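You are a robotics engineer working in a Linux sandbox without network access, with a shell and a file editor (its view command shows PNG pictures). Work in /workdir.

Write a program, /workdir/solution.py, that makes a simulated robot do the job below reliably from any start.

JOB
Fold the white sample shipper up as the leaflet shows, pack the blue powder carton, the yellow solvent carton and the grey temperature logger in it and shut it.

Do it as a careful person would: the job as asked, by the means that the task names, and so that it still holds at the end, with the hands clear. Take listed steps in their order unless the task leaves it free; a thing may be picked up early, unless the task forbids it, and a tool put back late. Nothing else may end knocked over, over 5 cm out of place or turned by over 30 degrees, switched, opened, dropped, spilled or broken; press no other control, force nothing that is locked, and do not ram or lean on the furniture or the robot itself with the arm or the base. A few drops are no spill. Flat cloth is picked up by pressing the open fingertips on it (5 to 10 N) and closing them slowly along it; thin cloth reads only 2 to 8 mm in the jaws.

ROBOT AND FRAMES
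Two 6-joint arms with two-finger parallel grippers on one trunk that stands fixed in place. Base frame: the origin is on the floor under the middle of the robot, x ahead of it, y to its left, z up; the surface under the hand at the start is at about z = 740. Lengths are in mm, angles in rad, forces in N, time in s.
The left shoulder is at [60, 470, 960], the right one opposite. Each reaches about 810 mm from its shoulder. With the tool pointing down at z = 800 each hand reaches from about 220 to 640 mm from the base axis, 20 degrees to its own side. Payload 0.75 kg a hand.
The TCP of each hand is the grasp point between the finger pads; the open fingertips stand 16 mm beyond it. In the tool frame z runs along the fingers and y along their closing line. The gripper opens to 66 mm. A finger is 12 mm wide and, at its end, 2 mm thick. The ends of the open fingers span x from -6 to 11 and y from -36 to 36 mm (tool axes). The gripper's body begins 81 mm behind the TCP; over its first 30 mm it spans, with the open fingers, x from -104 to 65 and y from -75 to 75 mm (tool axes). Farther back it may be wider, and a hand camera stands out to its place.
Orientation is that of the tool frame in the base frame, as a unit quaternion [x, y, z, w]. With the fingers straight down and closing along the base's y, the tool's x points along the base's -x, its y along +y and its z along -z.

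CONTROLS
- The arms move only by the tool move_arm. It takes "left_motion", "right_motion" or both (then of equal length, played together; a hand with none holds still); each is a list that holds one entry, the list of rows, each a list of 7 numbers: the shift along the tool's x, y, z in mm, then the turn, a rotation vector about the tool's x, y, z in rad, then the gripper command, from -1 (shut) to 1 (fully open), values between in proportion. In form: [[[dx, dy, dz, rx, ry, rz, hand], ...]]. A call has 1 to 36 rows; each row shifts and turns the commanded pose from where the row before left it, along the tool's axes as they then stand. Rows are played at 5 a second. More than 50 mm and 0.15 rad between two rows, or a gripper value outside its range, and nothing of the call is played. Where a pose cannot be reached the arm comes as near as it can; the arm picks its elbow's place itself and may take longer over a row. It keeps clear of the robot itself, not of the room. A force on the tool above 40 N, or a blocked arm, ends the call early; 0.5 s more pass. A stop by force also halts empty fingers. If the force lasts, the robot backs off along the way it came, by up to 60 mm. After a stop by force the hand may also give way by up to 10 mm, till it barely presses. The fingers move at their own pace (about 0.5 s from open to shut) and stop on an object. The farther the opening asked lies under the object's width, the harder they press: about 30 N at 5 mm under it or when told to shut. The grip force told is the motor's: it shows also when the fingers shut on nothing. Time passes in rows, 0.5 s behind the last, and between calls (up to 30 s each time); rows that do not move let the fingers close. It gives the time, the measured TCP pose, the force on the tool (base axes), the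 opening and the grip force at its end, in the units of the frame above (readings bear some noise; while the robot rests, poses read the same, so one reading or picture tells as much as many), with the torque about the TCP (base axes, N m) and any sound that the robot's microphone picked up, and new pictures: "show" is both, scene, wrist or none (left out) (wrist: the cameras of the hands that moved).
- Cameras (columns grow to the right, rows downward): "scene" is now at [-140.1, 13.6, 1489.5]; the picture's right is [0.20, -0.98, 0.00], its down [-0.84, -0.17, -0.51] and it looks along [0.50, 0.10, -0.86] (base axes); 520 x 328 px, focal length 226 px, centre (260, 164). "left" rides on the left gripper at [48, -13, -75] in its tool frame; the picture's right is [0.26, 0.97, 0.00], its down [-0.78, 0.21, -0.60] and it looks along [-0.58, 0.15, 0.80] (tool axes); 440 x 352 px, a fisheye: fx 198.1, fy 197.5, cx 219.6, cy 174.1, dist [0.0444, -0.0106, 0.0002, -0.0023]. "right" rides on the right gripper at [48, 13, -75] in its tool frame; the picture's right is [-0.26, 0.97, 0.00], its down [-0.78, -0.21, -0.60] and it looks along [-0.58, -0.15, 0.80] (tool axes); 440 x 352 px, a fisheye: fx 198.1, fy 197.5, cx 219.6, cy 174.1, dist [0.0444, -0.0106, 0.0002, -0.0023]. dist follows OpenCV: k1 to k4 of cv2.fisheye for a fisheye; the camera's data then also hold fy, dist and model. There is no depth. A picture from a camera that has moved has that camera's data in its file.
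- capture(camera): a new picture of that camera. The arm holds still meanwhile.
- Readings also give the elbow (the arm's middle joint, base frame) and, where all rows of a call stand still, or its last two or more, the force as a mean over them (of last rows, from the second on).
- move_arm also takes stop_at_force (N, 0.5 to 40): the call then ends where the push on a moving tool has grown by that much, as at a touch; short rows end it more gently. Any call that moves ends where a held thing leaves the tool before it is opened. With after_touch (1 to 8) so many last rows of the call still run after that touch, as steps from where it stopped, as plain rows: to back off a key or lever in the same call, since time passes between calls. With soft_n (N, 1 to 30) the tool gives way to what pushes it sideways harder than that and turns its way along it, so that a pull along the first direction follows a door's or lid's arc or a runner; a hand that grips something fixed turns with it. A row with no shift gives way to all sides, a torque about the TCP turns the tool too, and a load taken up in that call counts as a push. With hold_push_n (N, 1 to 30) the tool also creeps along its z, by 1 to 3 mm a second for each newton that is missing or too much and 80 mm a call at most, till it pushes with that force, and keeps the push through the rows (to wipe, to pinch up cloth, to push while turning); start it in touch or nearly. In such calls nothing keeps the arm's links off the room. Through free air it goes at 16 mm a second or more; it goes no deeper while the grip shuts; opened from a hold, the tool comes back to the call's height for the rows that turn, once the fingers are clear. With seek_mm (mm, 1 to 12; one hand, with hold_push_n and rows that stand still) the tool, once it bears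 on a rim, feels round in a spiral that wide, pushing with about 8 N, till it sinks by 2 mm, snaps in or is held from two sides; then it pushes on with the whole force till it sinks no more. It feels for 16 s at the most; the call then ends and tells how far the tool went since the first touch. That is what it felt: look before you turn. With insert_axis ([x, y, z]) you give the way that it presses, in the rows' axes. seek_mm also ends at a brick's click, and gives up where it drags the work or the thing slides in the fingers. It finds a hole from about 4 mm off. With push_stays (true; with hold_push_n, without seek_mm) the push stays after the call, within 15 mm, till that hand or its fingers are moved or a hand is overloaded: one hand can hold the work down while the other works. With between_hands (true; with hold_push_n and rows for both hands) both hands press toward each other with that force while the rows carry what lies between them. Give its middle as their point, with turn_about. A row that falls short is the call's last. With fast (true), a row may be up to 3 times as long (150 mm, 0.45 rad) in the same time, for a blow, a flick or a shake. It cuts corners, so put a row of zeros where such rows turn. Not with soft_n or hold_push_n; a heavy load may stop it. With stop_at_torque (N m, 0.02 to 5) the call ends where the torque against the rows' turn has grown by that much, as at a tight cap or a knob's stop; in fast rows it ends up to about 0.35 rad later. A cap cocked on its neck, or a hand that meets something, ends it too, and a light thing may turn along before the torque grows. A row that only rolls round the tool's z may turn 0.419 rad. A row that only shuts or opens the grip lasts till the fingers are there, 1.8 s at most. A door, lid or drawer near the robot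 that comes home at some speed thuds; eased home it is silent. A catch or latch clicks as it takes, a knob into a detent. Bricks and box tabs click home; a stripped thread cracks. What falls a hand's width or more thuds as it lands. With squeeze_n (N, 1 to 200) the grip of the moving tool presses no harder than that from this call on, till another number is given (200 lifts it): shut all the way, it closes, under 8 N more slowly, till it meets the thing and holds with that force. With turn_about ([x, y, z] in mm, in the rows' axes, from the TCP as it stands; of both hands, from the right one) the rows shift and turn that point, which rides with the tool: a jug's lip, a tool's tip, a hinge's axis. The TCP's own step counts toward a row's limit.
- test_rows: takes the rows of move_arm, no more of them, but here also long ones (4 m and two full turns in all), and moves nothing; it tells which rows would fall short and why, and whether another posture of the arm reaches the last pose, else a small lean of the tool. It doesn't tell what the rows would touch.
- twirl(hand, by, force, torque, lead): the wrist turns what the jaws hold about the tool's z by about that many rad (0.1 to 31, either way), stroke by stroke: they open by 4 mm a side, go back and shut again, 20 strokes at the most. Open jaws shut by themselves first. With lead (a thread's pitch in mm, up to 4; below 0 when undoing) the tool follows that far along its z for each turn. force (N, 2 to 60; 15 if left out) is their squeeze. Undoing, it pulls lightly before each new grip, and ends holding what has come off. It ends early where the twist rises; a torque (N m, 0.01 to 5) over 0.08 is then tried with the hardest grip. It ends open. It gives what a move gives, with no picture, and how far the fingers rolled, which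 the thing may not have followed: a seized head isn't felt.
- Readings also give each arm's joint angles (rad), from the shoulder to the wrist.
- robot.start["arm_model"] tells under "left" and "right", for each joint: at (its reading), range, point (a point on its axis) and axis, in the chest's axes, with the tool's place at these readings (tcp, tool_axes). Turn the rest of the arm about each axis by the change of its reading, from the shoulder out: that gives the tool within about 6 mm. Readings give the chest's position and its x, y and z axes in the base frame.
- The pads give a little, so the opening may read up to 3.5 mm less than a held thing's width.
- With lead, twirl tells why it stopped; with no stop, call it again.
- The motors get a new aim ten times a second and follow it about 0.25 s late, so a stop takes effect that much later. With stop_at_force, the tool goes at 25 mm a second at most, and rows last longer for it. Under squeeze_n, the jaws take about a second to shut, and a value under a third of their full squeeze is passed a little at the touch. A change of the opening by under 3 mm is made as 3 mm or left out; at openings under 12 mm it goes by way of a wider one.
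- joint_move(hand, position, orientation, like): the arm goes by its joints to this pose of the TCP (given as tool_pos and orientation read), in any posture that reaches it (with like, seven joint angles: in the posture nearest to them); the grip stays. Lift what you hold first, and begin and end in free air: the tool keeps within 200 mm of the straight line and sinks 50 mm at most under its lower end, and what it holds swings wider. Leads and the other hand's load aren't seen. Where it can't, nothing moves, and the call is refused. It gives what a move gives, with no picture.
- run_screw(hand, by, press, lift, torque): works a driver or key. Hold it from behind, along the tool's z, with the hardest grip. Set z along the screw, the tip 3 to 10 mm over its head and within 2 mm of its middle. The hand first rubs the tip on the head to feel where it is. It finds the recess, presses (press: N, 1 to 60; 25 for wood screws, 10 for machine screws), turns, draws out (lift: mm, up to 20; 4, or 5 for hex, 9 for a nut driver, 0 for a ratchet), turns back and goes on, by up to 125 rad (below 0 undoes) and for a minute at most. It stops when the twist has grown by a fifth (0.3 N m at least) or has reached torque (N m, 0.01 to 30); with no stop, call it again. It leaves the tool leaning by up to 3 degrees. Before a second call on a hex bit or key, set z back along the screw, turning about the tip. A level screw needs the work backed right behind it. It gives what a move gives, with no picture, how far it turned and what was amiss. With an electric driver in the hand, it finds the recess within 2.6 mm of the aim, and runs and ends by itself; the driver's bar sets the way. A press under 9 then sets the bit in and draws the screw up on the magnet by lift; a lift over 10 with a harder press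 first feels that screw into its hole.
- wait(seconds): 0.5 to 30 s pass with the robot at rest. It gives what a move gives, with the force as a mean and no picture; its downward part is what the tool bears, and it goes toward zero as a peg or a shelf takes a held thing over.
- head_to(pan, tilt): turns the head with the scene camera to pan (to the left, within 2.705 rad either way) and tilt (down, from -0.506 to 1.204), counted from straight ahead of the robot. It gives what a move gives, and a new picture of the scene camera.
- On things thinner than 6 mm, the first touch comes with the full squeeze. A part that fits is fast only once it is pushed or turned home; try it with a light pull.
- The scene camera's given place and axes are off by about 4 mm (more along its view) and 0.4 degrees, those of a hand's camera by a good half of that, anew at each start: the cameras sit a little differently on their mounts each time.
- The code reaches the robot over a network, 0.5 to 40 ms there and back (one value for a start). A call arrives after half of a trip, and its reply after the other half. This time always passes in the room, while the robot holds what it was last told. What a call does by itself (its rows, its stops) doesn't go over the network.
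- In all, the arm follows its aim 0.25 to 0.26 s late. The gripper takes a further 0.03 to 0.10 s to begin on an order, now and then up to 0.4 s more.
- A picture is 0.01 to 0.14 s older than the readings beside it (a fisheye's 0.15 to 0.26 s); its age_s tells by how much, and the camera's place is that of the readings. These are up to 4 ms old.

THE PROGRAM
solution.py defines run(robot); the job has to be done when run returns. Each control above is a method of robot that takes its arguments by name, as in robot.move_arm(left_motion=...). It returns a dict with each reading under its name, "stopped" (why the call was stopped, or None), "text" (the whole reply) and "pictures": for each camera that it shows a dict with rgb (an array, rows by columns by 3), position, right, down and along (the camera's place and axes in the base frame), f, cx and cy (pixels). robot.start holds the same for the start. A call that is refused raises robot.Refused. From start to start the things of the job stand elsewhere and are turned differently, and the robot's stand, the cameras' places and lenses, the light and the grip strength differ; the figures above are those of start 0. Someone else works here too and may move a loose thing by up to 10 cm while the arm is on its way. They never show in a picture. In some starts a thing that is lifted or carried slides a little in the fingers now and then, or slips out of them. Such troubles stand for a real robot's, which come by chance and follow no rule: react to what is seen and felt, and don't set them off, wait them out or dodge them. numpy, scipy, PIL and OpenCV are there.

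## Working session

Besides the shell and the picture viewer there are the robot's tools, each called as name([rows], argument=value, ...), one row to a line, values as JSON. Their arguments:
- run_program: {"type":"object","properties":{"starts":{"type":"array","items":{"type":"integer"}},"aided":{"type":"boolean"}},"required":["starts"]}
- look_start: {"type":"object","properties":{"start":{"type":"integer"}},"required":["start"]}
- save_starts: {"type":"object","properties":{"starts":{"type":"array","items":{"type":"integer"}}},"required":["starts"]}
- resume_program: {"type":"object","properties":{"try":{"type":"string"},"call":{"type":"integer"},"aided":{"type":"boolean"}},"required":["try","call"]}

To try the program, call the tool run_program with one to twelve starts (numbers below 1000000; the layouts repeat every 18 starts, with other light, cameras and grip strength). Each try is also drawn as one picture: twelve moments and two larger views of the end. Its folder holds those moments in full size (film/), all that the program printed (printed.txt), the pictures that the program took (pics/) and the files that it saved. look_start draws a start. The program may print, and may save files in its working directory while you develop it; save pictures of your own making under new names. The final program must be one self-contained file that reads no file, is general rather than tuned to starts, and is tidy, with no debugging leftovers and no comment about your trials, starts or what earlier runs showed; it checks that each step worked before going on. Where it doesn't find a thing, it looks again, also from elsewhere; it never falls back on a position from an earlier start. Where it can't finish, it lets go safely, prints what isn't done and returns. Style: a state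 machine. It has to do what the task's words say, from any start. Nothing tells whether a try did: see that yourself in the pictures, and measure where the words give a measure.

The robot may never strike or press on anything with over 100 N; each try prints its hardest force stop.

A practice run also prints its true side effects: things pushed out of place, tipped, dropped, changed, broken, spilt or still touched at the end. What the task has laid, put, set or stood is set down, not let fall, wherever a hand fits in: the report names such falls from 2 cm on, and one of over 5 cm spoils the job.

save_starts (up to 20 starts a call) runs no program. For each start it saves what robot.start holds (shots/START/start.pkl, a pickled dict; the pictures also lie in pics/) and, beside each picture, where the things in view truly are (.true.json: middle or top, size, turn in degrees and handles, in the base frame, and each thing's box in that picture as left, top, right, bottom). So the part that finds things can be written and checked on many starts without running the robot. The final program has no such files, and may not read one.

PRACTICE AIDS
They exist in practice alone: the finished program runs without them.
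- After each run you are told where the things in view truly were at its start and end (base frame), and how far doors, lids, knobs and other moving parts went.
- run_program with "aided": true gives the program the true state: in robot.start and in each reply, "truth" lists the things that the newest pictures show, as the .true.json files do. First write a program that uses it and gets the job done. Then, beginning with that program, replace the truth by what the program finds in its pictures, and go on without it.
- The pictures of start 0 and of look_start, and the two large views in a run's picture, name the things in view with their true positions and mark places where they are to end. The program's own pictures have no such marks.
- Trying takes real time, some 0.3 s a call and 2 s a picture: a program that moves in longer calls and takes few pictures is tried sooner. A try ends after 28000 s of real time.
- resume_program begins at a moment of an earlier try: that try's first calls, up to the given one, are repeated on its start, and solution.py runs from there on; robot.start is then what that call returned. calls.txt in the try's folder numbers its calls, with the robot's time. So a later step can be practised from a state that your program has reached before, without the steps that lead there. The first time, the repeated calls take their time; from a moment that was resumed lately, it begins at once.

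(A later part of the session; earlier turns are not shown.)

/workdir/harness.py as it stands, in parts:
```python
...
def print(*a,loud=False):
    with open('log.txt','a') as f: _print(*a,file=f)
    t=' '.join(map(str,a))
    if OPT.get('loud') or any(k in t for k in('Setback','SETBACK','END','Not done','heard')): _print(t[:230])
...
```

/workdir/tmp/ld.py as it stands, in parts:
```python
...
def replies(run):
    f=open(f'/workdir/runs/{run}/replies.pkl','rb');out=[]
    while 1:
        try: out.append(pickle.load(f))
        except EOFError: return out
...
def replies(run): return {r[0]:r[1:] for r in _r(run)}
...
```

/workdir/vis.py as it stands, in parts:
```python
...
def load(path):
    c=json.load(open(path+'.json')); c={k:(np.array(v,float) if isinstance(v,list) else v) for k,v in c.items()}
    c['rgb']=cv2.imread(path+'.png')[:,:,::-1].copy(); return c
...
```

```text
truly, at the start (base frame, mm): white sample shipper middle [484.0, 194.0, 741.0], turned -25.0 degrees; blue powder carton middle [381.0, -28.0, 755.0], turned -158.0 degrees; white sample shipper inside top [485.0, 196.0, 743.0], turned -25.0 degrees; yellow solvent carton middle [301.0, -129.0, 755.0], turned 76.0 degrees; grey temperature logger middle [505.0, -204.0, 749.0], turned -115.0 degrees; white sample shipper left front ear middle [351.0, 164.0, 741.0], turned to -0.0 degrees (shut 90.0, open 0.0); white sample shipper left side middle [386.0, 240.0, 741.0], turned to 0.0 degrees (shut 90.0, open 0.0); white sample shipper front wall middle [450.0, 121.0, 741.0], turned to -0.0 degrees (shut 90.0, open 0.0); white sample shipper left back ear middle [420.0, 312.0, 741.0], turned to 0.0 degrees (shut 90.0, open 0.0); white sample shipper wall top middle [440.0, 98.0, 741.0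], turned to -0.0 degrees (shut 90.0, open 0.0); white sample shipper inner wall middle [429.0, 76.0, 741.0], turned to 0.0 degrees (shut 90.0, open 0.0); white sample shipper back wall middle [518.0, 268.0, 741.0], turned to -0.0 degrees (shut 90.0, open 0.0); white sample shipper left lid wing middle [462.0, 380.0, 741.0], turned to 0.0 degrees (shut 90.0, open 0.0); white sample shipper right front ear middle [547.0, 74.0, 741.0], turned to -0.0 degrees (shut 90.0, open 0.0); white sample shipper right side middle [582.0, 149.0, 741.0], turned to 0.0 degrees (shut 90.0, open 0.0); white sample shipper lid middle [550.0, 336.0, 741.0], turned to -0.0 degrees (shut 90.0, open 0.0)
truly, at the end (base frame, mm): white sample shipper middle [389.0, -34.0, 741.0], turned -2.0 degrees; white sample shipper inside top [389.0, -33.0, 743.0], turned -2.0 degrees; white sample shipper wall top middle [387.0, -90.0, 785.0], turned to 87.6 degrees (shut 90.0, open 0.0); white sample shipper front wall middle [387.0, -94.0, 763.0], turned to 89.3 degrees (shut 90.0, open 0.0); white sample shipper inner wall middle [387.0, -87.0, 764.0], turned to 91.4 degrees (shut 90.0, open 0.0); white sample shipper lid flap middle [387.0, -82.0, 765.0], turned to 85.5 degrees (shut 90.0, open 0.0)
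truly, parts that move: white sample shipper left front ear turns from 90 (shut) to 0 (open) degrees: -0 at the start, -32.2 to 149.9 on the way, 89.5 at the end; white sample shipper left side turns from 90 (shut) to 0 (open) degrees: 0 at the start, 0 to 147.6 on the way, 89.3 at the end; white sample shipper front wall turns from 90 (shut) to 0 (open) degrees: -0 at the start, -0.7 to 90 on the way, 89.3 at the end; white sample shipper left back ear turns from 90 (shut) to 0 (open) degrees: 0 at the start, -32.2 to 149.9 on the way, 89.4 at the end; white sample shipper wall top turns from 90 (shut) to 0 (open) degrees: -0 at the start, -0.6 to 98 on the way, 87.6 at the end; white sample shipper inner wall turns from 90 (shut) to 0 (open) degrees: 0 at the start, 0 to 109.9 on the way, 91.4 at the end; white sample shipper back wall turns from 90 (shut) to 0 (open) degrees: -0 at the start, -2.1 to 90.6 on the way, 87.1 at the end; white sample shipper left lid wing turns from 90 (shut) to 0 (open) degrees: 0 at the start, 0 to 151.3 on the way, 88.3 at the end
157 seat.draw_down heard: click, click
END t=776 real=595 at 389 -34 -2 err -4 0 0 LW88(+1) LBE89(-1) LS89(+3) LID94(-1) BW87(+0) FL86(-25) IW91(+4) LFE90(-5) WT88(-6) FW89(-0) RFE90(-2) RW88(+1) RBE89(-3) RS89(+3)

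start 187: the program ran to its end; ended at 804 s after 247 calls; force stops 0; side effects: none; picture: runs/076_start187/film.png
truly, at the start (base frame, mm): white sample shipper middle [450.0, 166.0, 741.0], turned -3.0 degrees; blue powder carton middle [558.0, -213.0, 755.0], turned -83.0 degrees; white sample shipper inside top [451.0, 168.0, 743.0], turned -3.0 degrees; yellow solvent carton middle [475.0, -93.0, 755.0], turned 139.0 degrees; grey temperature logger middle [392.0, -76.0, 749.0], turned -85.0 degrees; white sample shipper back wall middle [455.0, 247.0, 741.0], turned to -0.0 degrees (shut 90.0, open 0.0); white sample shipper left back ear middle [348.0, 252.0, 741.0], turned to 0.0 degrees (shut 90.0, open 0.0); white sample shipper lid middle [460.0, 322.0, 741.0], turned to -0.0 degrees (shut 90.0, open 0.0); white sample shipper left lid wing middle [362.0, 331.0, 741.0], turned to 0.0 degrees (shut 90.0, open 0.0); white sample shipper left side middle [343.0, 172.0, 741.0], turned to 0.0 degrees (shut 90.0, open 0.0); white sample shipper right back ear middle [563.0, 240.0, 741.0], turned to 0.0 degrees (shut 90.0, open 0.0); white sample shipper lid flap middle [464.0, 393.0, 741.0], turned to 0.0 degrees (shut 90.0, open 0.0); white sample shipper right lid wing middle [557.0, 319.0, 741.0], turned to 0.0 degrees (shut 90.0, open 0.0); white sample shipper front wall middle [446.0, 85.0, 741.0], turned to -0.0 degrees (shut 90.0, open 0.0); white sample shipper right side middle [558.0, 160.0, 741.0], turned to 0.0 degrees (shut 90.0, open 0.0); white sample shipper left front ear middle [338.0, 90.0, 741.0], turned to -0.0 degrees (shut 90.0, open 0.0)
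truly, at the end (base frame, mm): white sample shipper inside top [380.0, -31.0, 743.0], turned 0.0 degrees; white sample shipper wall top middle [380.0, -89.0, 784.0], turned to 91.2 degrees (shut 90.0, open 0.0); white sample shipper front wall middle [380.0, -92.0, 763.0], turned to 89.3 degrees (shut 90.0, open 0.0); white sample shipper inner wall middle [380.0, -85.0, 763.0], turned to 87.8 degrees (shut 90.0, open 0.0); white sample shipper lid flap middle [380.0, -81.0, 765.0], turned to 85.2 degrees (shut 90.0, open 0.0)
truly, parts that move: white sample shipper back wall turns from 90 (shut) to 0 (open) degrees: -0 at the start, -3.2 to 90.6 on the way, 87.1 at the end; white sample shipper left back ear turns from 90 (shut) to 0 (open) degrees: 0 at the start, -29.7 to 149.2 on the way, 89.3 at the end; white sample shipper lid turns from 90 (shut) to 0 (open) degrees: -0 at the start, -0.4 to 94.2 on the way, 94.2 at the end; white sample shipper left lid wing turns from 90 (shut) to 0 (open) degrees: 0 at the start, 0 to 150.4 on the way, 87.8 at the end; white sample shipper left side turns from 90 (shut) to 0 (open) degrees: 0 at the start, 0 to 147 on the way, 89.6 at the end; white sample shipper right back ear turns from 90 (shut) to 0 (open) degrees: 0 at the start, -36.1 to 150.1 on the way, 89.4 at the end; white sample shipper lid flap turns from 90 (shut) to 0 (open) degrees: 0 at the start, -14.5 to 108.9 on the way, 85.2 at the end; white sample shipper right lid wing turns from 90 (shut) to 0 (open) degrees: 0 at the start, 0 to 150.2 on the way, 87.7 at the end
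172 seat.draw_down heard: click, click
END t=804 real=640 at 380 -33 0 err -2 -2 -1 LW88(-3) FL85(-25) LBE89(-1) LID94(+0) LFE90(-9) BW87(-5) IW88(+8) WT91(-9) LS90(+3) FW89(+1) RW88(+2) RBE89(+0) RS90(+2) RFE90(-7)

start 188: the program ran to its end; ended at 863 s after 278 calls; force stops 1, the hardest at 40 N; side effects: none; picture: runs/076_start188/film.png
truly, at the start (base frame, mm): white sample shipper middle [338.0, 344.0, 741.0], turned 42.0 degrees; blue powder carton middle [236.0, 134.0, 755.0], turned 11.0 degrees; white sample shipper inside top [337.0, 345.0, 743.0], turned 42.0 degrees; yellow solvent carton middle [296.0, -88.0, 755.0], turned 3.0 degrees; grey temperature logger middle [388.0, -77.0, 749.0], turned 83.0 degrees; white sample shipper left front ear middle [312.0, 210.0, 741.0], turned to -0.0 degrees (shut 90.0, open 0.0); white sample shipper front wall middle [391.0, 283.0, 741.0], turned to -0.0 degrees (shut 90.0, open 0.0); white sample shipper right side middle [419.0, 416.0, 741.0], turned to 0.0 degrees (shut 90.0, open 0.0); white sample shipper wall top middle [408.0, 265.0, 741.0], turned to -0.0 degrees (shut 90.0, open 0.0); white sample shipper back wall middle [284.0, 404.0, 741.0], turned to -0.0 degrees (shut 90.0, open 0.0); white sample shipper right front ear middle [473.0, 354.0, 741.0], turned to -0.0 degrees (shut 90.0, open 0.0); white sample shipper inner wall middle [424.0, 246.0, 741.0], turned to 0.0 degrees (shut 90.0, open 0.0); white sample shipper left side middle [257.0, 272.0, 741.0], turned to 0.0 degrees (shut 90.0, open 0.0); white sample shipper right back ear middle [365.0, 475.0, 741.0], turned to 0.0 degrees (shut 90.0, open 0.0); white sample shipper left back ear middle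 [204.0, 332.0, 741.0], turned to 0.0 degrees (shut 90.0, open 0.0); white sample shipper lid middle [234.0, 461.0, 741.0], turned to -0.0 degrees (shut 90.0, open 0.0)
truly, at the end (base frame, mm): white sample shipper inside top [376.0, -33.0, 743.0], turned -1.0 degrees; white sample shipper wall top middle [375.0, -90.0, 785.0], turned to 89.8 degrees (shut 90.0, open 0.0); white sample shipper front wall middle [375.0, -94.0, 763.0], turned to 89.3 degrees (shut 90.0, open 0.0); white sample shipper inner wall middle [375.0, -86.0, 763.0], turned to 89.2 degrees (shut 90.0, open 0.0); white sample shipper lid flap middle [375.0, -82.0, 766.0], turned to 85.8 degrees (shut 90.0, open 0.0)
truly, parts that move: white sample shipper left front ear turns from 90 (shut) to 0 (open) degrees: -0 at the start, -28.5 to 150.3 on the way, 89.6 at the end; white sample shipper front wall turns from 90 (shut) to 0 (open) degrees: -0 at the start, -3.1 to 90.1 on the way, 89.3 at the end; white sample shipper right side turns from 90 (shut) to 0 (open) degrees: 0 at the start, 0 to 145.6 on the way, 89.2 at the end; white sample shipper wall top turns from 90 (shut) to 0 (open) degrees: -0 at the start, -0.6 to 98 on the way, 89.8 at the end; white sample shipper back wall turns from 90 (shut) to 0 (open) degrees: -0 at the start, -0.5 to 90.6 on the way, 87.1 at the end; white sample shipper right front ear turns from 90 (shut) to 0 (open) degrees: -0 at the start, -26.6 to 150.3 on the way, 89.6 at the end; white sample shipper inner wall turns from 90 (shut) to 0 (open) degrees: 0 at the start, 0 to 109.4 on the way, 89.2 at the end; white sample shipper left side turns from 90 (shut) to 0 (open) degrees: 0 at the start, 0 to 146.7 on the way, 89.3 at the end
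40 SETBACK [('place', 1763), ('slide', 1754), ('drag', 1709), ('play', 1011)]
Setback while bringing the blank between the hands: a move ended early: stopped in row 5 (left hand): the force on the tool passed its limit at 40 N (the readings are from after the stop); the commanded pose is now the measured on
203 seat.draw_down heard: click, click
END t=863 real=665 at 376 -34 -1 err -1 0 -0 BW87(-2) LID94(+2) RW88(+1) RBE89(-1) FL86(-27) RS89(+2) LW88(+1) LFE90(-5) LBE89(-1) LS89(+3) FW89(-0) RFE90(-8) IW89(+7) WT90(-7)
```

```bash
cd /workdir && for r in 183 188; do echo == $r; sed -n '/PLACE/,/SIDES/p' runs/076_start$r/log.txt | cut -c1-150 | head -24; done; python3 - <<'E'
import pickle,numpy as np
for s,a,b in((183,45,50),(188,35,40)):
  f=open(f'runs/076_start{s}/replies.pkl','rb')
  while 1:
    try: n,name,w,kw,r,t=pickle.load(f)
    except EOFError: break
    if a<=n<=b: print(n,name,w,r['left_tool_pos'],r['left_contact_force'],r['left_joint angles'],r['right_contact_force'], len(kw.get('left_motion',[[]])[0]))
E
```

```text
== 183
== 31 PLACE t=102 real=71
32 drag.hold_down 291-0 at 472 174 70 err 1 -2 -0 
33 drag.feel left miss -0.3
36 drag.find_box 170-0 at 477 44 73 err 2 -2 -0 
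37 slide.stroke 334-0 at 477 44 73 err 0 -3 -0 
39 stroke.feel left miss 0.3
39 stroke.feel right miss -1.5
41 stroke.find_box 158-0 at 461 -3 29 err 3 -2 -0 
41 slide.stroke 375-0 at 461 -3 29 err 1 -2 -0 
42 slide.stroke 338-0 at 461 -3 29 err 1 -3 -0 
44 stroke.feel left miss 0.3
44 stroke.feel right miss -0.0
46 stroke.find_box 144-0 at 434 -10 -5 err 3 -2 0 
46 slide.stroke 372-0 at 434 -10 -5 err 1 -3 -0 
47 slide.stroke 357-0 at 434 -10 -5 err 1 -3 -0 
49 stroke.feel left miss 0.8
49 stroke.feel right miss -0.2
50 SETBACK [('place', 1763), ('slide', 1756), ('stroke', 1736), ('play', 1011)]
Setback while bringing the blank between the hands: a move ended early: stopped in row 4 (left hand): the force on the tool passed its limit at 40 N (
56 recover.find_box 212-0 at 426 -14 -12 err 2 -3 -1 
== 56 PLACE t=153 real=116
57 slide.stroke 377-0 at 426 -14 -12 err 0 -3 -1 
59 stroke.feel left miss 0.4
59 stroke.feel right miss 0.4
== 188
== 37 PLACE t=125 real=89
38 drag.hold_down 215-0 at 338 344 42 err -1 5 -0 
39 drag.feel left miss 0.8
40 SETBACK [('place', 1763), ('slide', 1754), ('drag', 1709), ('play', 1011)]
Setback while bringing the blank between the hands: a move ended early: stopped in row 5 (left hand): the force on the tool passed its limit at 40 N (
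46 recover.find_box 154-0 at 345 291 41 err 1 4 -0 
== 46 PLACE t=140 real=99
47 drag.hold_down 211-0 at 345 291 41 err -1 5 -0 
48 drag.feel left miss -0.3
51 drag.find_box 139-0 at 370 16 34 err -1 5 -0 
52 slide.stroke 327-0 at 370 16 34 err 0 5 -0 
54 stroke.feel left miss -0.3
54 stroke.feel right miss -0.7
56 stroke.find_box 146-0 at 360 -4 11 err 1 5 1 
56 slide.stroke 384-0 at 360 -4 11 err 2 6 1 
57 slide.stroke 370-0 at 360 -4 11 err 1 5 1 
59 stroke.feel left miss 0.1
59 stroke.feel right miss -0.1
61 stroke.find_box 134-0 at 357 -10 -4 err -2 4 0 
61 slide.stroke 395-0 at 357 -10 -4 err 1 5 0 
62 slide.stroke 352-0 at 357 -10 -4 err 0 5 0 
64 stroke.feel left miss -0.7
64 stroke.feel right miss 0.3
66 stroke.find_box 127-0 at 345 -17 -22 err -2 4 -0 
45 move_arm place.slide.stroke [470.0, 123.3, 760.8] [-9.7, 7.2, 13.2] [0.675, 0.693, 0.0, 1.672, 0.223, 0.321, 0.555] [-1.7, -11.9, 10.9] 13
46 move_arm place.slide.stroke [448.3, 147.0, 821.6] [6.3, -5.2, -5.0] [0.661, 0.478, 0.0, 1.826, 0.229, 0.375, 0.546] [6.4, 7.0, -4.7] 8
47 move_arm place.slide.stroke [396.3, 125.3, 828.7] [0.0, -0.1, -6.4] [0.696, 0.469, 0.0, 1.772, 0.41, 0.653, 0.469] [-8.5, -9.9, 3.2] 6
48 move_arm place.slide.stroke [394.7, 125.7, 761.6] [-3.3, 2.3, 7.3] [0.696, 0.618, 0.0, 1.787, 0.525, 0.515, 0.337] [-6.4, -9.5, 7.0] 6
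49 move_arm place.slide.stroke [395.1, 125.4, 761.1] [3.0, -1.7, 13.9] [0.698, 0.62, 0.0, 1.789, 0.527, 0.508, 0.335] [-0.5, -2.9, 7.7] 3
50 move_arm place.slide.stroke [403.8, 125.9, 763.2] [-1.0, 1.4, 0.9] [0.695, 0.616, 0.0, 1.789, 0.506, 0.473, 0.346] [-7.2, -7.7, 3.2] 12
35 move_arm clear [286.7, 441.1, 997.9] [3.5, -0.7, -0.4] [0.077, -0.408, 0.0, 2.187, 0.058, 1.368, 0.126] [0.6, -0.1, -5.9] 0
36 move_arm clear.withdraw [286.4, 441.1, 998.0] [2.7, -0.7, -0.9] [0.077, -0.408, 0.0, 2.187, 0.059, 1.368, 0.126] [7.7, 1.2, 1.2] 0
37 head_to find_items.vantage_views.overview [286.4, 441.1, 998.0] [4.1, 0.0, -0.3] [0.077, -0.41, 0.0, 2.187, 0.059, 1.368, 0.126] [8.6, 0.7, 1.6] 0
38 move_arm slide.drag.hold_down [349.0, 383.5, 824.6] [2.5, -0.6, 6.3] [0.094, 0.138, 0.0, 2.325, 0.473, 0.698, -0.183] [7.8, 1.4, 0.1] 9
39 move_arm slide.drag.hold_down [347.4, 385.8, 760.2] [0.1, 1.5, 16.5] [0.098, 0.342, 0.0, 2.356, 0.646, 0.483, -0.382] [6.6, 1.0, 0.1] 9
40 move_arm place.slide.drag [356.3, 331.1, 761.8] [3.8, -2.0, -1.3] [0.272, 0.367, 0.0, 2.29, 0.646, 0.464, -0.202] [-0.7, -1.0, -2.1] 21
```

```bash
cd /workdir && for r in 178 179 180 184; do echo == $r; sed -n '/CLEAR/,/PLACE/p' runs/076_start$r/log.txt | grep -E 'items|match|SETB' | cut -c1-170 | head -9; done
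```

```text
== 178
13 items blue 455 -87 36 (err -12 7 -7) yell 521 36 12 (err -11 6 7) logg 456 -183 162 (err -9 8 0) 
14 match 0.76 logg 462 -183 162 (err -3 8 0)
15 SETBACK [('clear', 1697), ('run', 1577)]
Setback while moving the items out of the way: the logger is not between the fingers.
22 items blue 456 -87 36 (err -11 7 -7) yell 521 35 12 (err -11 5 7) logg 485 -178 162 (err -9 9 -1) 
23 match 0.75 logg 491 -180 162 (err -3 7 -1)
28 items blue 456 -87 36 (err -11 7 -7) yell 521 35 12 (err -11 5 7) logg 349 -241 0 (err -7 8 -1) 
29 match 0.87 blue 462 -87 42 (err -5 7 -1)
34 items blue 436 -239 0 (err -11 9 -1) yell 521 36 12 (err -11 6 7) logg 351 -242 0 (err -5 7 -1) 
== 179
13 items blue 240 -142 30 (err -1 -0 -4) yell 457 -21 102 (err 1 -0 -2) logg 316 15 99 (err -2 1 2) 
14 match 0.85 blue 251 -141 33 (err 10 1 -1)
19 items blue 299 -246 0 (err -3 0 -1) yell 457 -20 102 (err 1 1 -2) logg 316 15 99 (err -2 1 2) 
20 match -0.94 yell 436 -41 51 (err -89 0 -57)
20 SETBACK [('clear', 1696), ('approach', 1566)]
Setback while moving the items out of the way: the yellow carton is not where it was.
27 items blue 299 -246 0 (err -3 0 -1) yell 526 -41 105 (err 1 -0 -3) logg 316 15 99 (err -2 1 2) 
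28 match 0.87 yell 533 -37 108 (err 8 4 0)
30 match 0.74 logg 325 18 96 (err 7 4 -1)
== 180
13 items blue 312 -69 117 (err -6 10 2) yell 308 27 60 (err -4 5 7) logg 228 -59 54 (err -5 4 0) 
14 match 0.76 blue 317 -68 114 (err -1 11 -1)
19 items blue 307 -244 0 (err -6 8 1) yell 308 27 60 (err -4 5 7) logg 228 -59 54 (err -5 4 0) 
20 match 0.72 logg 237 -56 54 (err 4 7 0)
21 match 0.75 logg 229 -59 54 (err -4 4 0)
22 match 0.72 logg 237 -56 54 (err 4 7 0)
24 match -0.26 yell 329 6 177 (err -53 1 -49)
24 SETBACK [('clear', 1696), ('approach', 1566)]
Setback while moving the items out of the way: the yellow carton is not where it was.
== 184
13 items blue 448 132 135 (err -1 -5 6) yell 319 124 138 (err 4 -2 0) logg 315 -97 120 (err 1 -2 -1) 
14 match -0.48 logg 336 -111 0 (err -39 7 60)
14 SETBACK [('clear', 1696), ('approach', 1566)]
Setback while moving the items out of the way: the logger is not where it was.
21 items blue 448 133 132 (err -1 -4 3) yell 318 126 138 (err 3 -0 0) logg 376 -121 120 (err 1 -3 0) 
22 match 0.76 logg 375 -122 120 (err -0 -4 0)
27 items blue 447 133 132 (err -2 -4 3) yell 319 125 138 (err 4 -1 0) logg 313 -243 0 (err 0 -2 0) 
28 match 0.86 yell 316 122 138 (err 1 -4 0)
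33 items blue 448 132 135 (err -1 -5 6) yell 298 -28 0 (err 2 -2 0) logg 313 -243 177 (err -0 -2 -3) 
```

View /workdir/runs/076_start186/film.png

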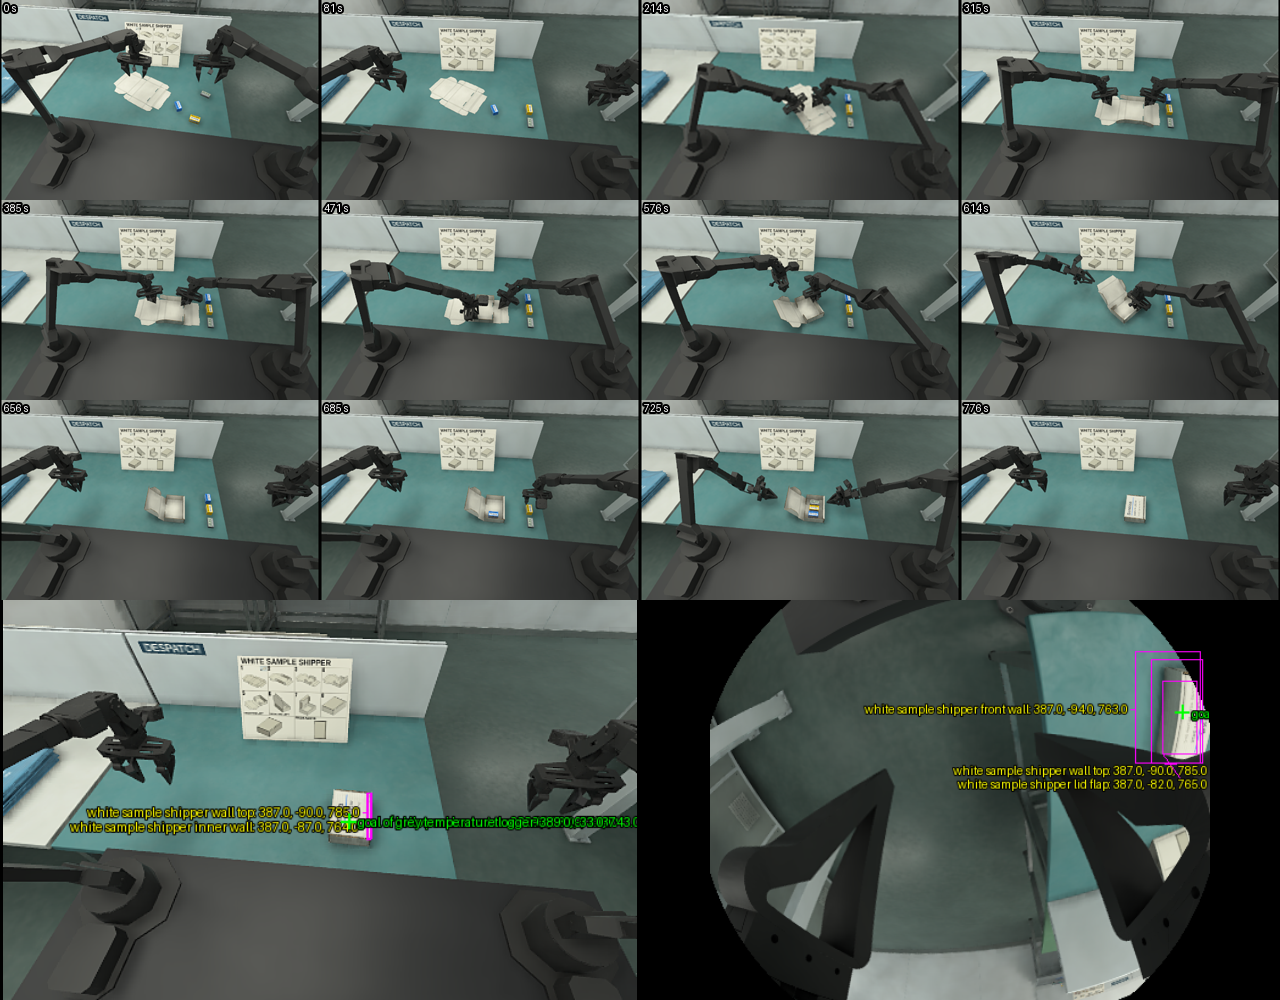

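```bash
cd /workdir && cat fin/a_geo.py
```

```text
"""Fold the sample shipper, pack the two cartons and the logger in it and shut it.

Lengths are in mm, angles in degrees and forces in N. The box frame has its origin under the
middle of the shipper's base, x along the long side and y toward the lid.
"""
import collections
import contextlib
import copy
import enum
import functools
import itertools

import cv2
import numpy as np
from scipy.spatial import ConvexHull
from scipy.spatial.transform import Rotation

TABLE = 740.0
CARD = 2.9
UP = np.array([0.0, 0.0, 1.0])
RAD = np.pi / 180


# ---------------------------------------------------------------------------- geometry

def sin(angle):
    return np.sin(angle * RAD)


def cos(angle):
    return np.cos(angle * RAD)


def bearing(vector):
    return np.arctan2(vector[1], vector[0]) / RAD


def wrap(angle, period=360):
    return (angle + period / 2) % period - period / 2


def level(angle):
    """The horizontal unit vector with this bearing."""
    return np.array([cos(angle), sin(angle), 0.0])


def unit(vectors):
    return vectors / (np.linalg.norm(vectors, axis=-1, keepdims=True) + 1e-9)


def rot(vector):
    """Rotation matrix of a rotation vector."""
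    return cv2.Rodrigues(np.asarray(vector, float) * RAD)[0]


def rotvec(matrix):
    return Rotation.from_matrix(matrix).as_rotvec() / RAD


def rx(angle):
    return rot([angle, 0, 0])


def ry(angle):
    return rot([0, angle, 0])


def rz(angle):
    return rot([0, 0, angle])


class Pose:
    """A rigid transform; `pose @ x` applies it to another pose or to points."""

    def __init__(self, p=(0, 0, 0), R=np.eye(3)):
        self.p, self.R = np.array(p, float), R

    def __matmul__(self, other):
        if isinstance(other, Pose):
            return Pose(self @ other.p, self.R @ other.R)
        return np.asarray(other, float) @ self.R.T + self.p

    def inverse(self):
        return Pose(-self.p @ self.R, self.R.T)

    def shifted(self, shift):
        return Pose(self.p + shift, self.R)

    def toward(self, other, part):
        turn = rotvec(self.R.T @ other.R)
        return Pose(self.p + (other.p - self.p) * part, self.R @ rot(turn * part))

    def distance(self, other):
        """Length of the shift and size of the turn that lead to the other pose."""
        return np.linalg.norm(other.p - self.p), np.linalg.norm(rotvec(self.R.T @ other.R))


def about(point, R):
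    """The turn R about a point."""
    return Pose(point - R @ np.asarray(point, float), R)


def on_table(x, y, yaw):
    return Pose((x, y, TABLE), rz(yaw))


# ---------------------------------------------------------------------------- kinematics

SIGN = {'left': -1.0, 'right': 1.0}
JOINT_LOW = np.array([-173.0, -102.0, 29.0, -173.0, 8.0, -173.0])
JOINT_HIGH = np.array([173.0, 68.3, 176.0, 173.0, 124.0, 173.0])
UPPER_ARM, FOREARM, HAND = np.array([60.0, 0.0, 300.0]), 300.0, 199.7


def shoulder(side):
    return np.array([60.0, -470.0 * SIGN[side], 960.0])


def chain(side, q):
    """The tool's pose, the joints' axes and a point on each axis."""
    sign, origin = SIGN[side], shoulder(side)
    waist = rz(sign * q[0])
    upper = waist @ ry(q[1])
    lower = upper @ ry(q[2])
    rolled = lower @ rz(sign * q[3])
    bent = rolled @ ry(q[4])
    elbow = origin + upper @ UPPER_ARM
    wrist = elbow + lower[:, 2] * FOREARM
    axes = np.array([sign * UP, waist[:, 1], waist[:, 1], sign * lower[:, 2], rolled[:, 1], sign * bent[:, 2]])
    tool = Pose(wrist + bent[:, 2] * HAND, bent @ rz(sign * q[5]))
    return tool, axes, np.array([origin, origin, elbow, wrist, wrist, wrist])


def forward(side, q):
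    return chain(side, q)[0]


def inverse(side, tool):
    """Joint angles with the elbow up, or None where the wrist is too far away."""
    sign, upper = SIGN[side], np.linalg.norm(UPPER_ARM)
    wrist = tool.p - tool.R[:, 2] * HAND - shoulder(side)
    bend_cos = (wrist @ wrist - upper ** 2 - FOREARM ** 2) / (2 * upper * FOREARM)
    if abs(bend_cos) > 1:
        return None
    bend, crank = np.arccos(bend_cos) / RAD, bearing(UPPER_ARM[::-2])
    lift = bearing([wrist[2], np.hypot(*wrist[:2])]) - bearing([upper + FOREARM * bend_cos, FOREARM * sin(bend)])
    rest = (rz(bearing(wrist)) @ ry(lift + bend)).T @ tool.R
    return np.array([sign * bearing(wrist), lift - crank, bend + crank, sign * bearing(rest[:, 2]),
                     np.arccos(np.clip(rest[2, 2], -1, 1)) / RAD, sign * bearing([-rest[2, 0], rest[2, 1]])])


def read_tool(reply, side):
    return Pose(reply[side + '_tool_pos'], Rotation.from_quat(reply[side + '_orientation']).as_matrix())


# ---------------------------------------------------------------------------- the things

def symmetric(half):
    return half + mirrored(half)


def mirrored(outline):
    return [(-x, y) for x, y in outline[::-1]]


SIDE = [(86.5, -55.7), (130, -55.7), (130, 55.7), (86.5, 55.7)]
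FRONT_EAR = [(90, -111), (118.5, -111), (128.1, -91.7), (128.1, -55.6), (90, -55.6)]
BACK_EAR = [(90, 55.8), (128.1, 55.8), (128.1, 85.4), (118.2, 105.6), (90, 105.6)]
WING = [(81.9, 108.2), (91.4, 110.7), (98.1, 116.1), (106.6, 126.7), (117.5, 146.5), (117.5, 189.7), (81.9, 203.2)]
INNER_WALL = [(31, -149.9), (32, -152.9), (63, -152.9), (64, -149.9), (81.4, -149.9), (84.2, -108.8)]

# panel: its parent, a point on its crease, the way it points when flat, its outline when flat
SHIPPER = {
    'base': (None, (0, 0), (0, 0), symmetric([(86.5, -59), (86.5, 59)])),
    'left side': ('base', (-86.5, 0), (-1, 0), mirrored(SIDE)),
    'right side': ('base', (86.5, 0), (1, 0), SIDE),
    'left front ear': ('left side', (0, -55.6), (0, -1), mirrored(FRONT_EAR)),
    'right front ear': ('right side', (0, -55.6), (0, -1), FRONT_EAR),
    'left back ear': ('left side', (0, 55.8), (0, 1), mirrored(BACK_EAR)),
    'right back ear': ('right side', (0, 55.8), (0, 1), BACK_EAR),
    'front wall': ('base', (0, -59), (0, -1), symmetric([(88.3, -102), (88.3, -59)])),
    'wall top': ('front wall', (0, -102), (0, -1), symmetric([(84.5, -108.8), (84.5, -102)])),
    'inner wall': ('wall top', (0, -108.8), (0, -1), symmetric(INNER_WALL)),
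    'back wall': ('base', (0, 59), (0, 1), symmetric([(87, 59), (87, 102.2)])),
    'lid': ('back wall', (0, 102.2), (0, 1), symmetric([(83, 102.2), (83, 210.2)])),
    'left wing': ('lid', (-81.9, 0), (-1, 0), mirrored(WING)),
    'right wing': ('lid', (81.9, 0), (1, 0), WING),
    'flap': ('lid', (0, 210.2), (0, 1), symmetric([(77.7, 210.2), (65.9, 244.9)])),
}
BLANK_MIDDLE = np.array([0.0, 46.0, 0.0])
ITEM_SIZES = {'blue carton': (58, 32, 31), 'yellow carton': (58, 32, 31), 'logger': (62, 34, 18)}


class Body:
    """A tree of hinged flat panels on the table; `state` holds x, y, yaw and the hinge angles."""

    def __init__(self, name, panels, thickness):
        self.name, self.panels, self.thickness = name, panels, thickness
        self.hinges = [panel for panel in panels if panels[panel][0]]
        self.state = dict.fromkeys(['x', 'y', 'yaw'] + self.hinges, 0.0)
        self.doubt = dict.fromkeys(self.state, 0.05)
        self.rims = {panel: self._rim(panel) for panel in panels}
        self.stencils = {panel: self._stencil(panel) for panel in panels}

    def _rim(self, panel, spacing=5):
        """Points along a panel's outline, its direction there, and whether it is a cut edge."""
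        outline = np.array([(x, y, 0) for x, y in self.panels[panel][3]], float)
        points, ways = [], []
        for start, end in zip(outline, np.roll(outline, -1, 0)):
            count = int(np.linalg.norm(end - start) / spacing)
            points += [start + (end - start) * (k + 0.5) / count for k in range(count)]
            ways += [unit(end - start)] * count
        points, cut = np.array(points), np.ones(len(points), bool)
        for hinge in self.hinges:
            parent, point, way, _ = self.panels[hinge]
            if panel in (hinge, parent):
                cut &= abs((points[:, :2] - point) @ way) > 1.5
        return points, np.array(ways), cut

    def _stencil(self, panel):
        """The panel as a mask with one pixel to the mm, and the place of its first pixel."""
        outline = np.array(self.panels[panel][3], float)
        corner = outline.min(0) - 2
        mask = np.zeros((np.ptp(outline, axis=0)[::-1] + 5).astype(int), np.uint8)
        cv2.fillPoly(mask, [((outline - corner) * 8).astype(np.int32)], 1, shift=3)
        return mask.astype(np.float32), corner

    def __getitem__(self, key):
        return self.state[key]

    def copy(self):
        twin = copy.copy(self)
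        twin.state, twin.doubt = dict(self.state), dict(self.doubt)
        return twin

    def expect(self, values, doubt):
        """Take these values as the best guess, with a standard deviation."""
        self.state.update(values)
        self.doubt.update(dict.fromkeys(values, doubt))

    def loosen(self, keys, slack):
        for key in keys:
            self.doubt[key] = np.hypot(self.doubt[key], slack)

    @property
    def pose(self):
        return on_table(self['x'], self['y'], self['yaw'])

    def put(self, pose):
        self.state.update(x=pose.p[0], y=pose.p[1], yaw=bearing(pose.R[:, 0]))

    def crease(self, panel):
        """A point and the axis of a panel's hinge when flat."""
        _, point, way, _ = self.panels[panel]
        return np.array([*point, self.thickness / 2]), np.array([way[1], -way[0], 0.0])

    def frames(self, changes=None):
        """For each panel, the transform from the flat blank to the robot's base frame."""
        state = {**self.state, **(changes or {})}
        frames = {}
        for panel, (parent, *_) in self.panels.items():
            if parent is None:
                frames[panel] = on_table(state['x'], state['y'], state['yaw'])
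            else:
                point, axis = self.crease(panel)
                frames[panel] = frames[parent] @ about(point, rot(axis * state[panel]))
        return frames

    def carries(self, hinge, panel):
        return panel is not None and (panel == hinge or self.carries(hinge, self.panels[panel][0]))

    def points(self, changes=None):
        """Points all over the panels, in the base frame."""
        frames, clouds = self.frames(changes), []
        for panel, (mask, corner) in self.stencils.items():
            rim, inside = self.rims[panel][0], np.argwhere(mask[6::12, 6::12])[:, ::-1] * 12 + 6 + corner
            top = np.vstack([rim, np.c_[inside, np.zeros(len(inside))]]) + UP * self.thickness
            clouds.append(frames[panel] @ np.vstack([rim, top]))
        return np.vstack(clouds)


def make_item(name):
    length, width, height = ITEM_SIZES[name]
    outline = symmetric([(length / 2, -width / 2), (length / 2, width / 2)])
    return Body(name, {'base': (None, (0, 0), (0, 0), outline)}, height)
```

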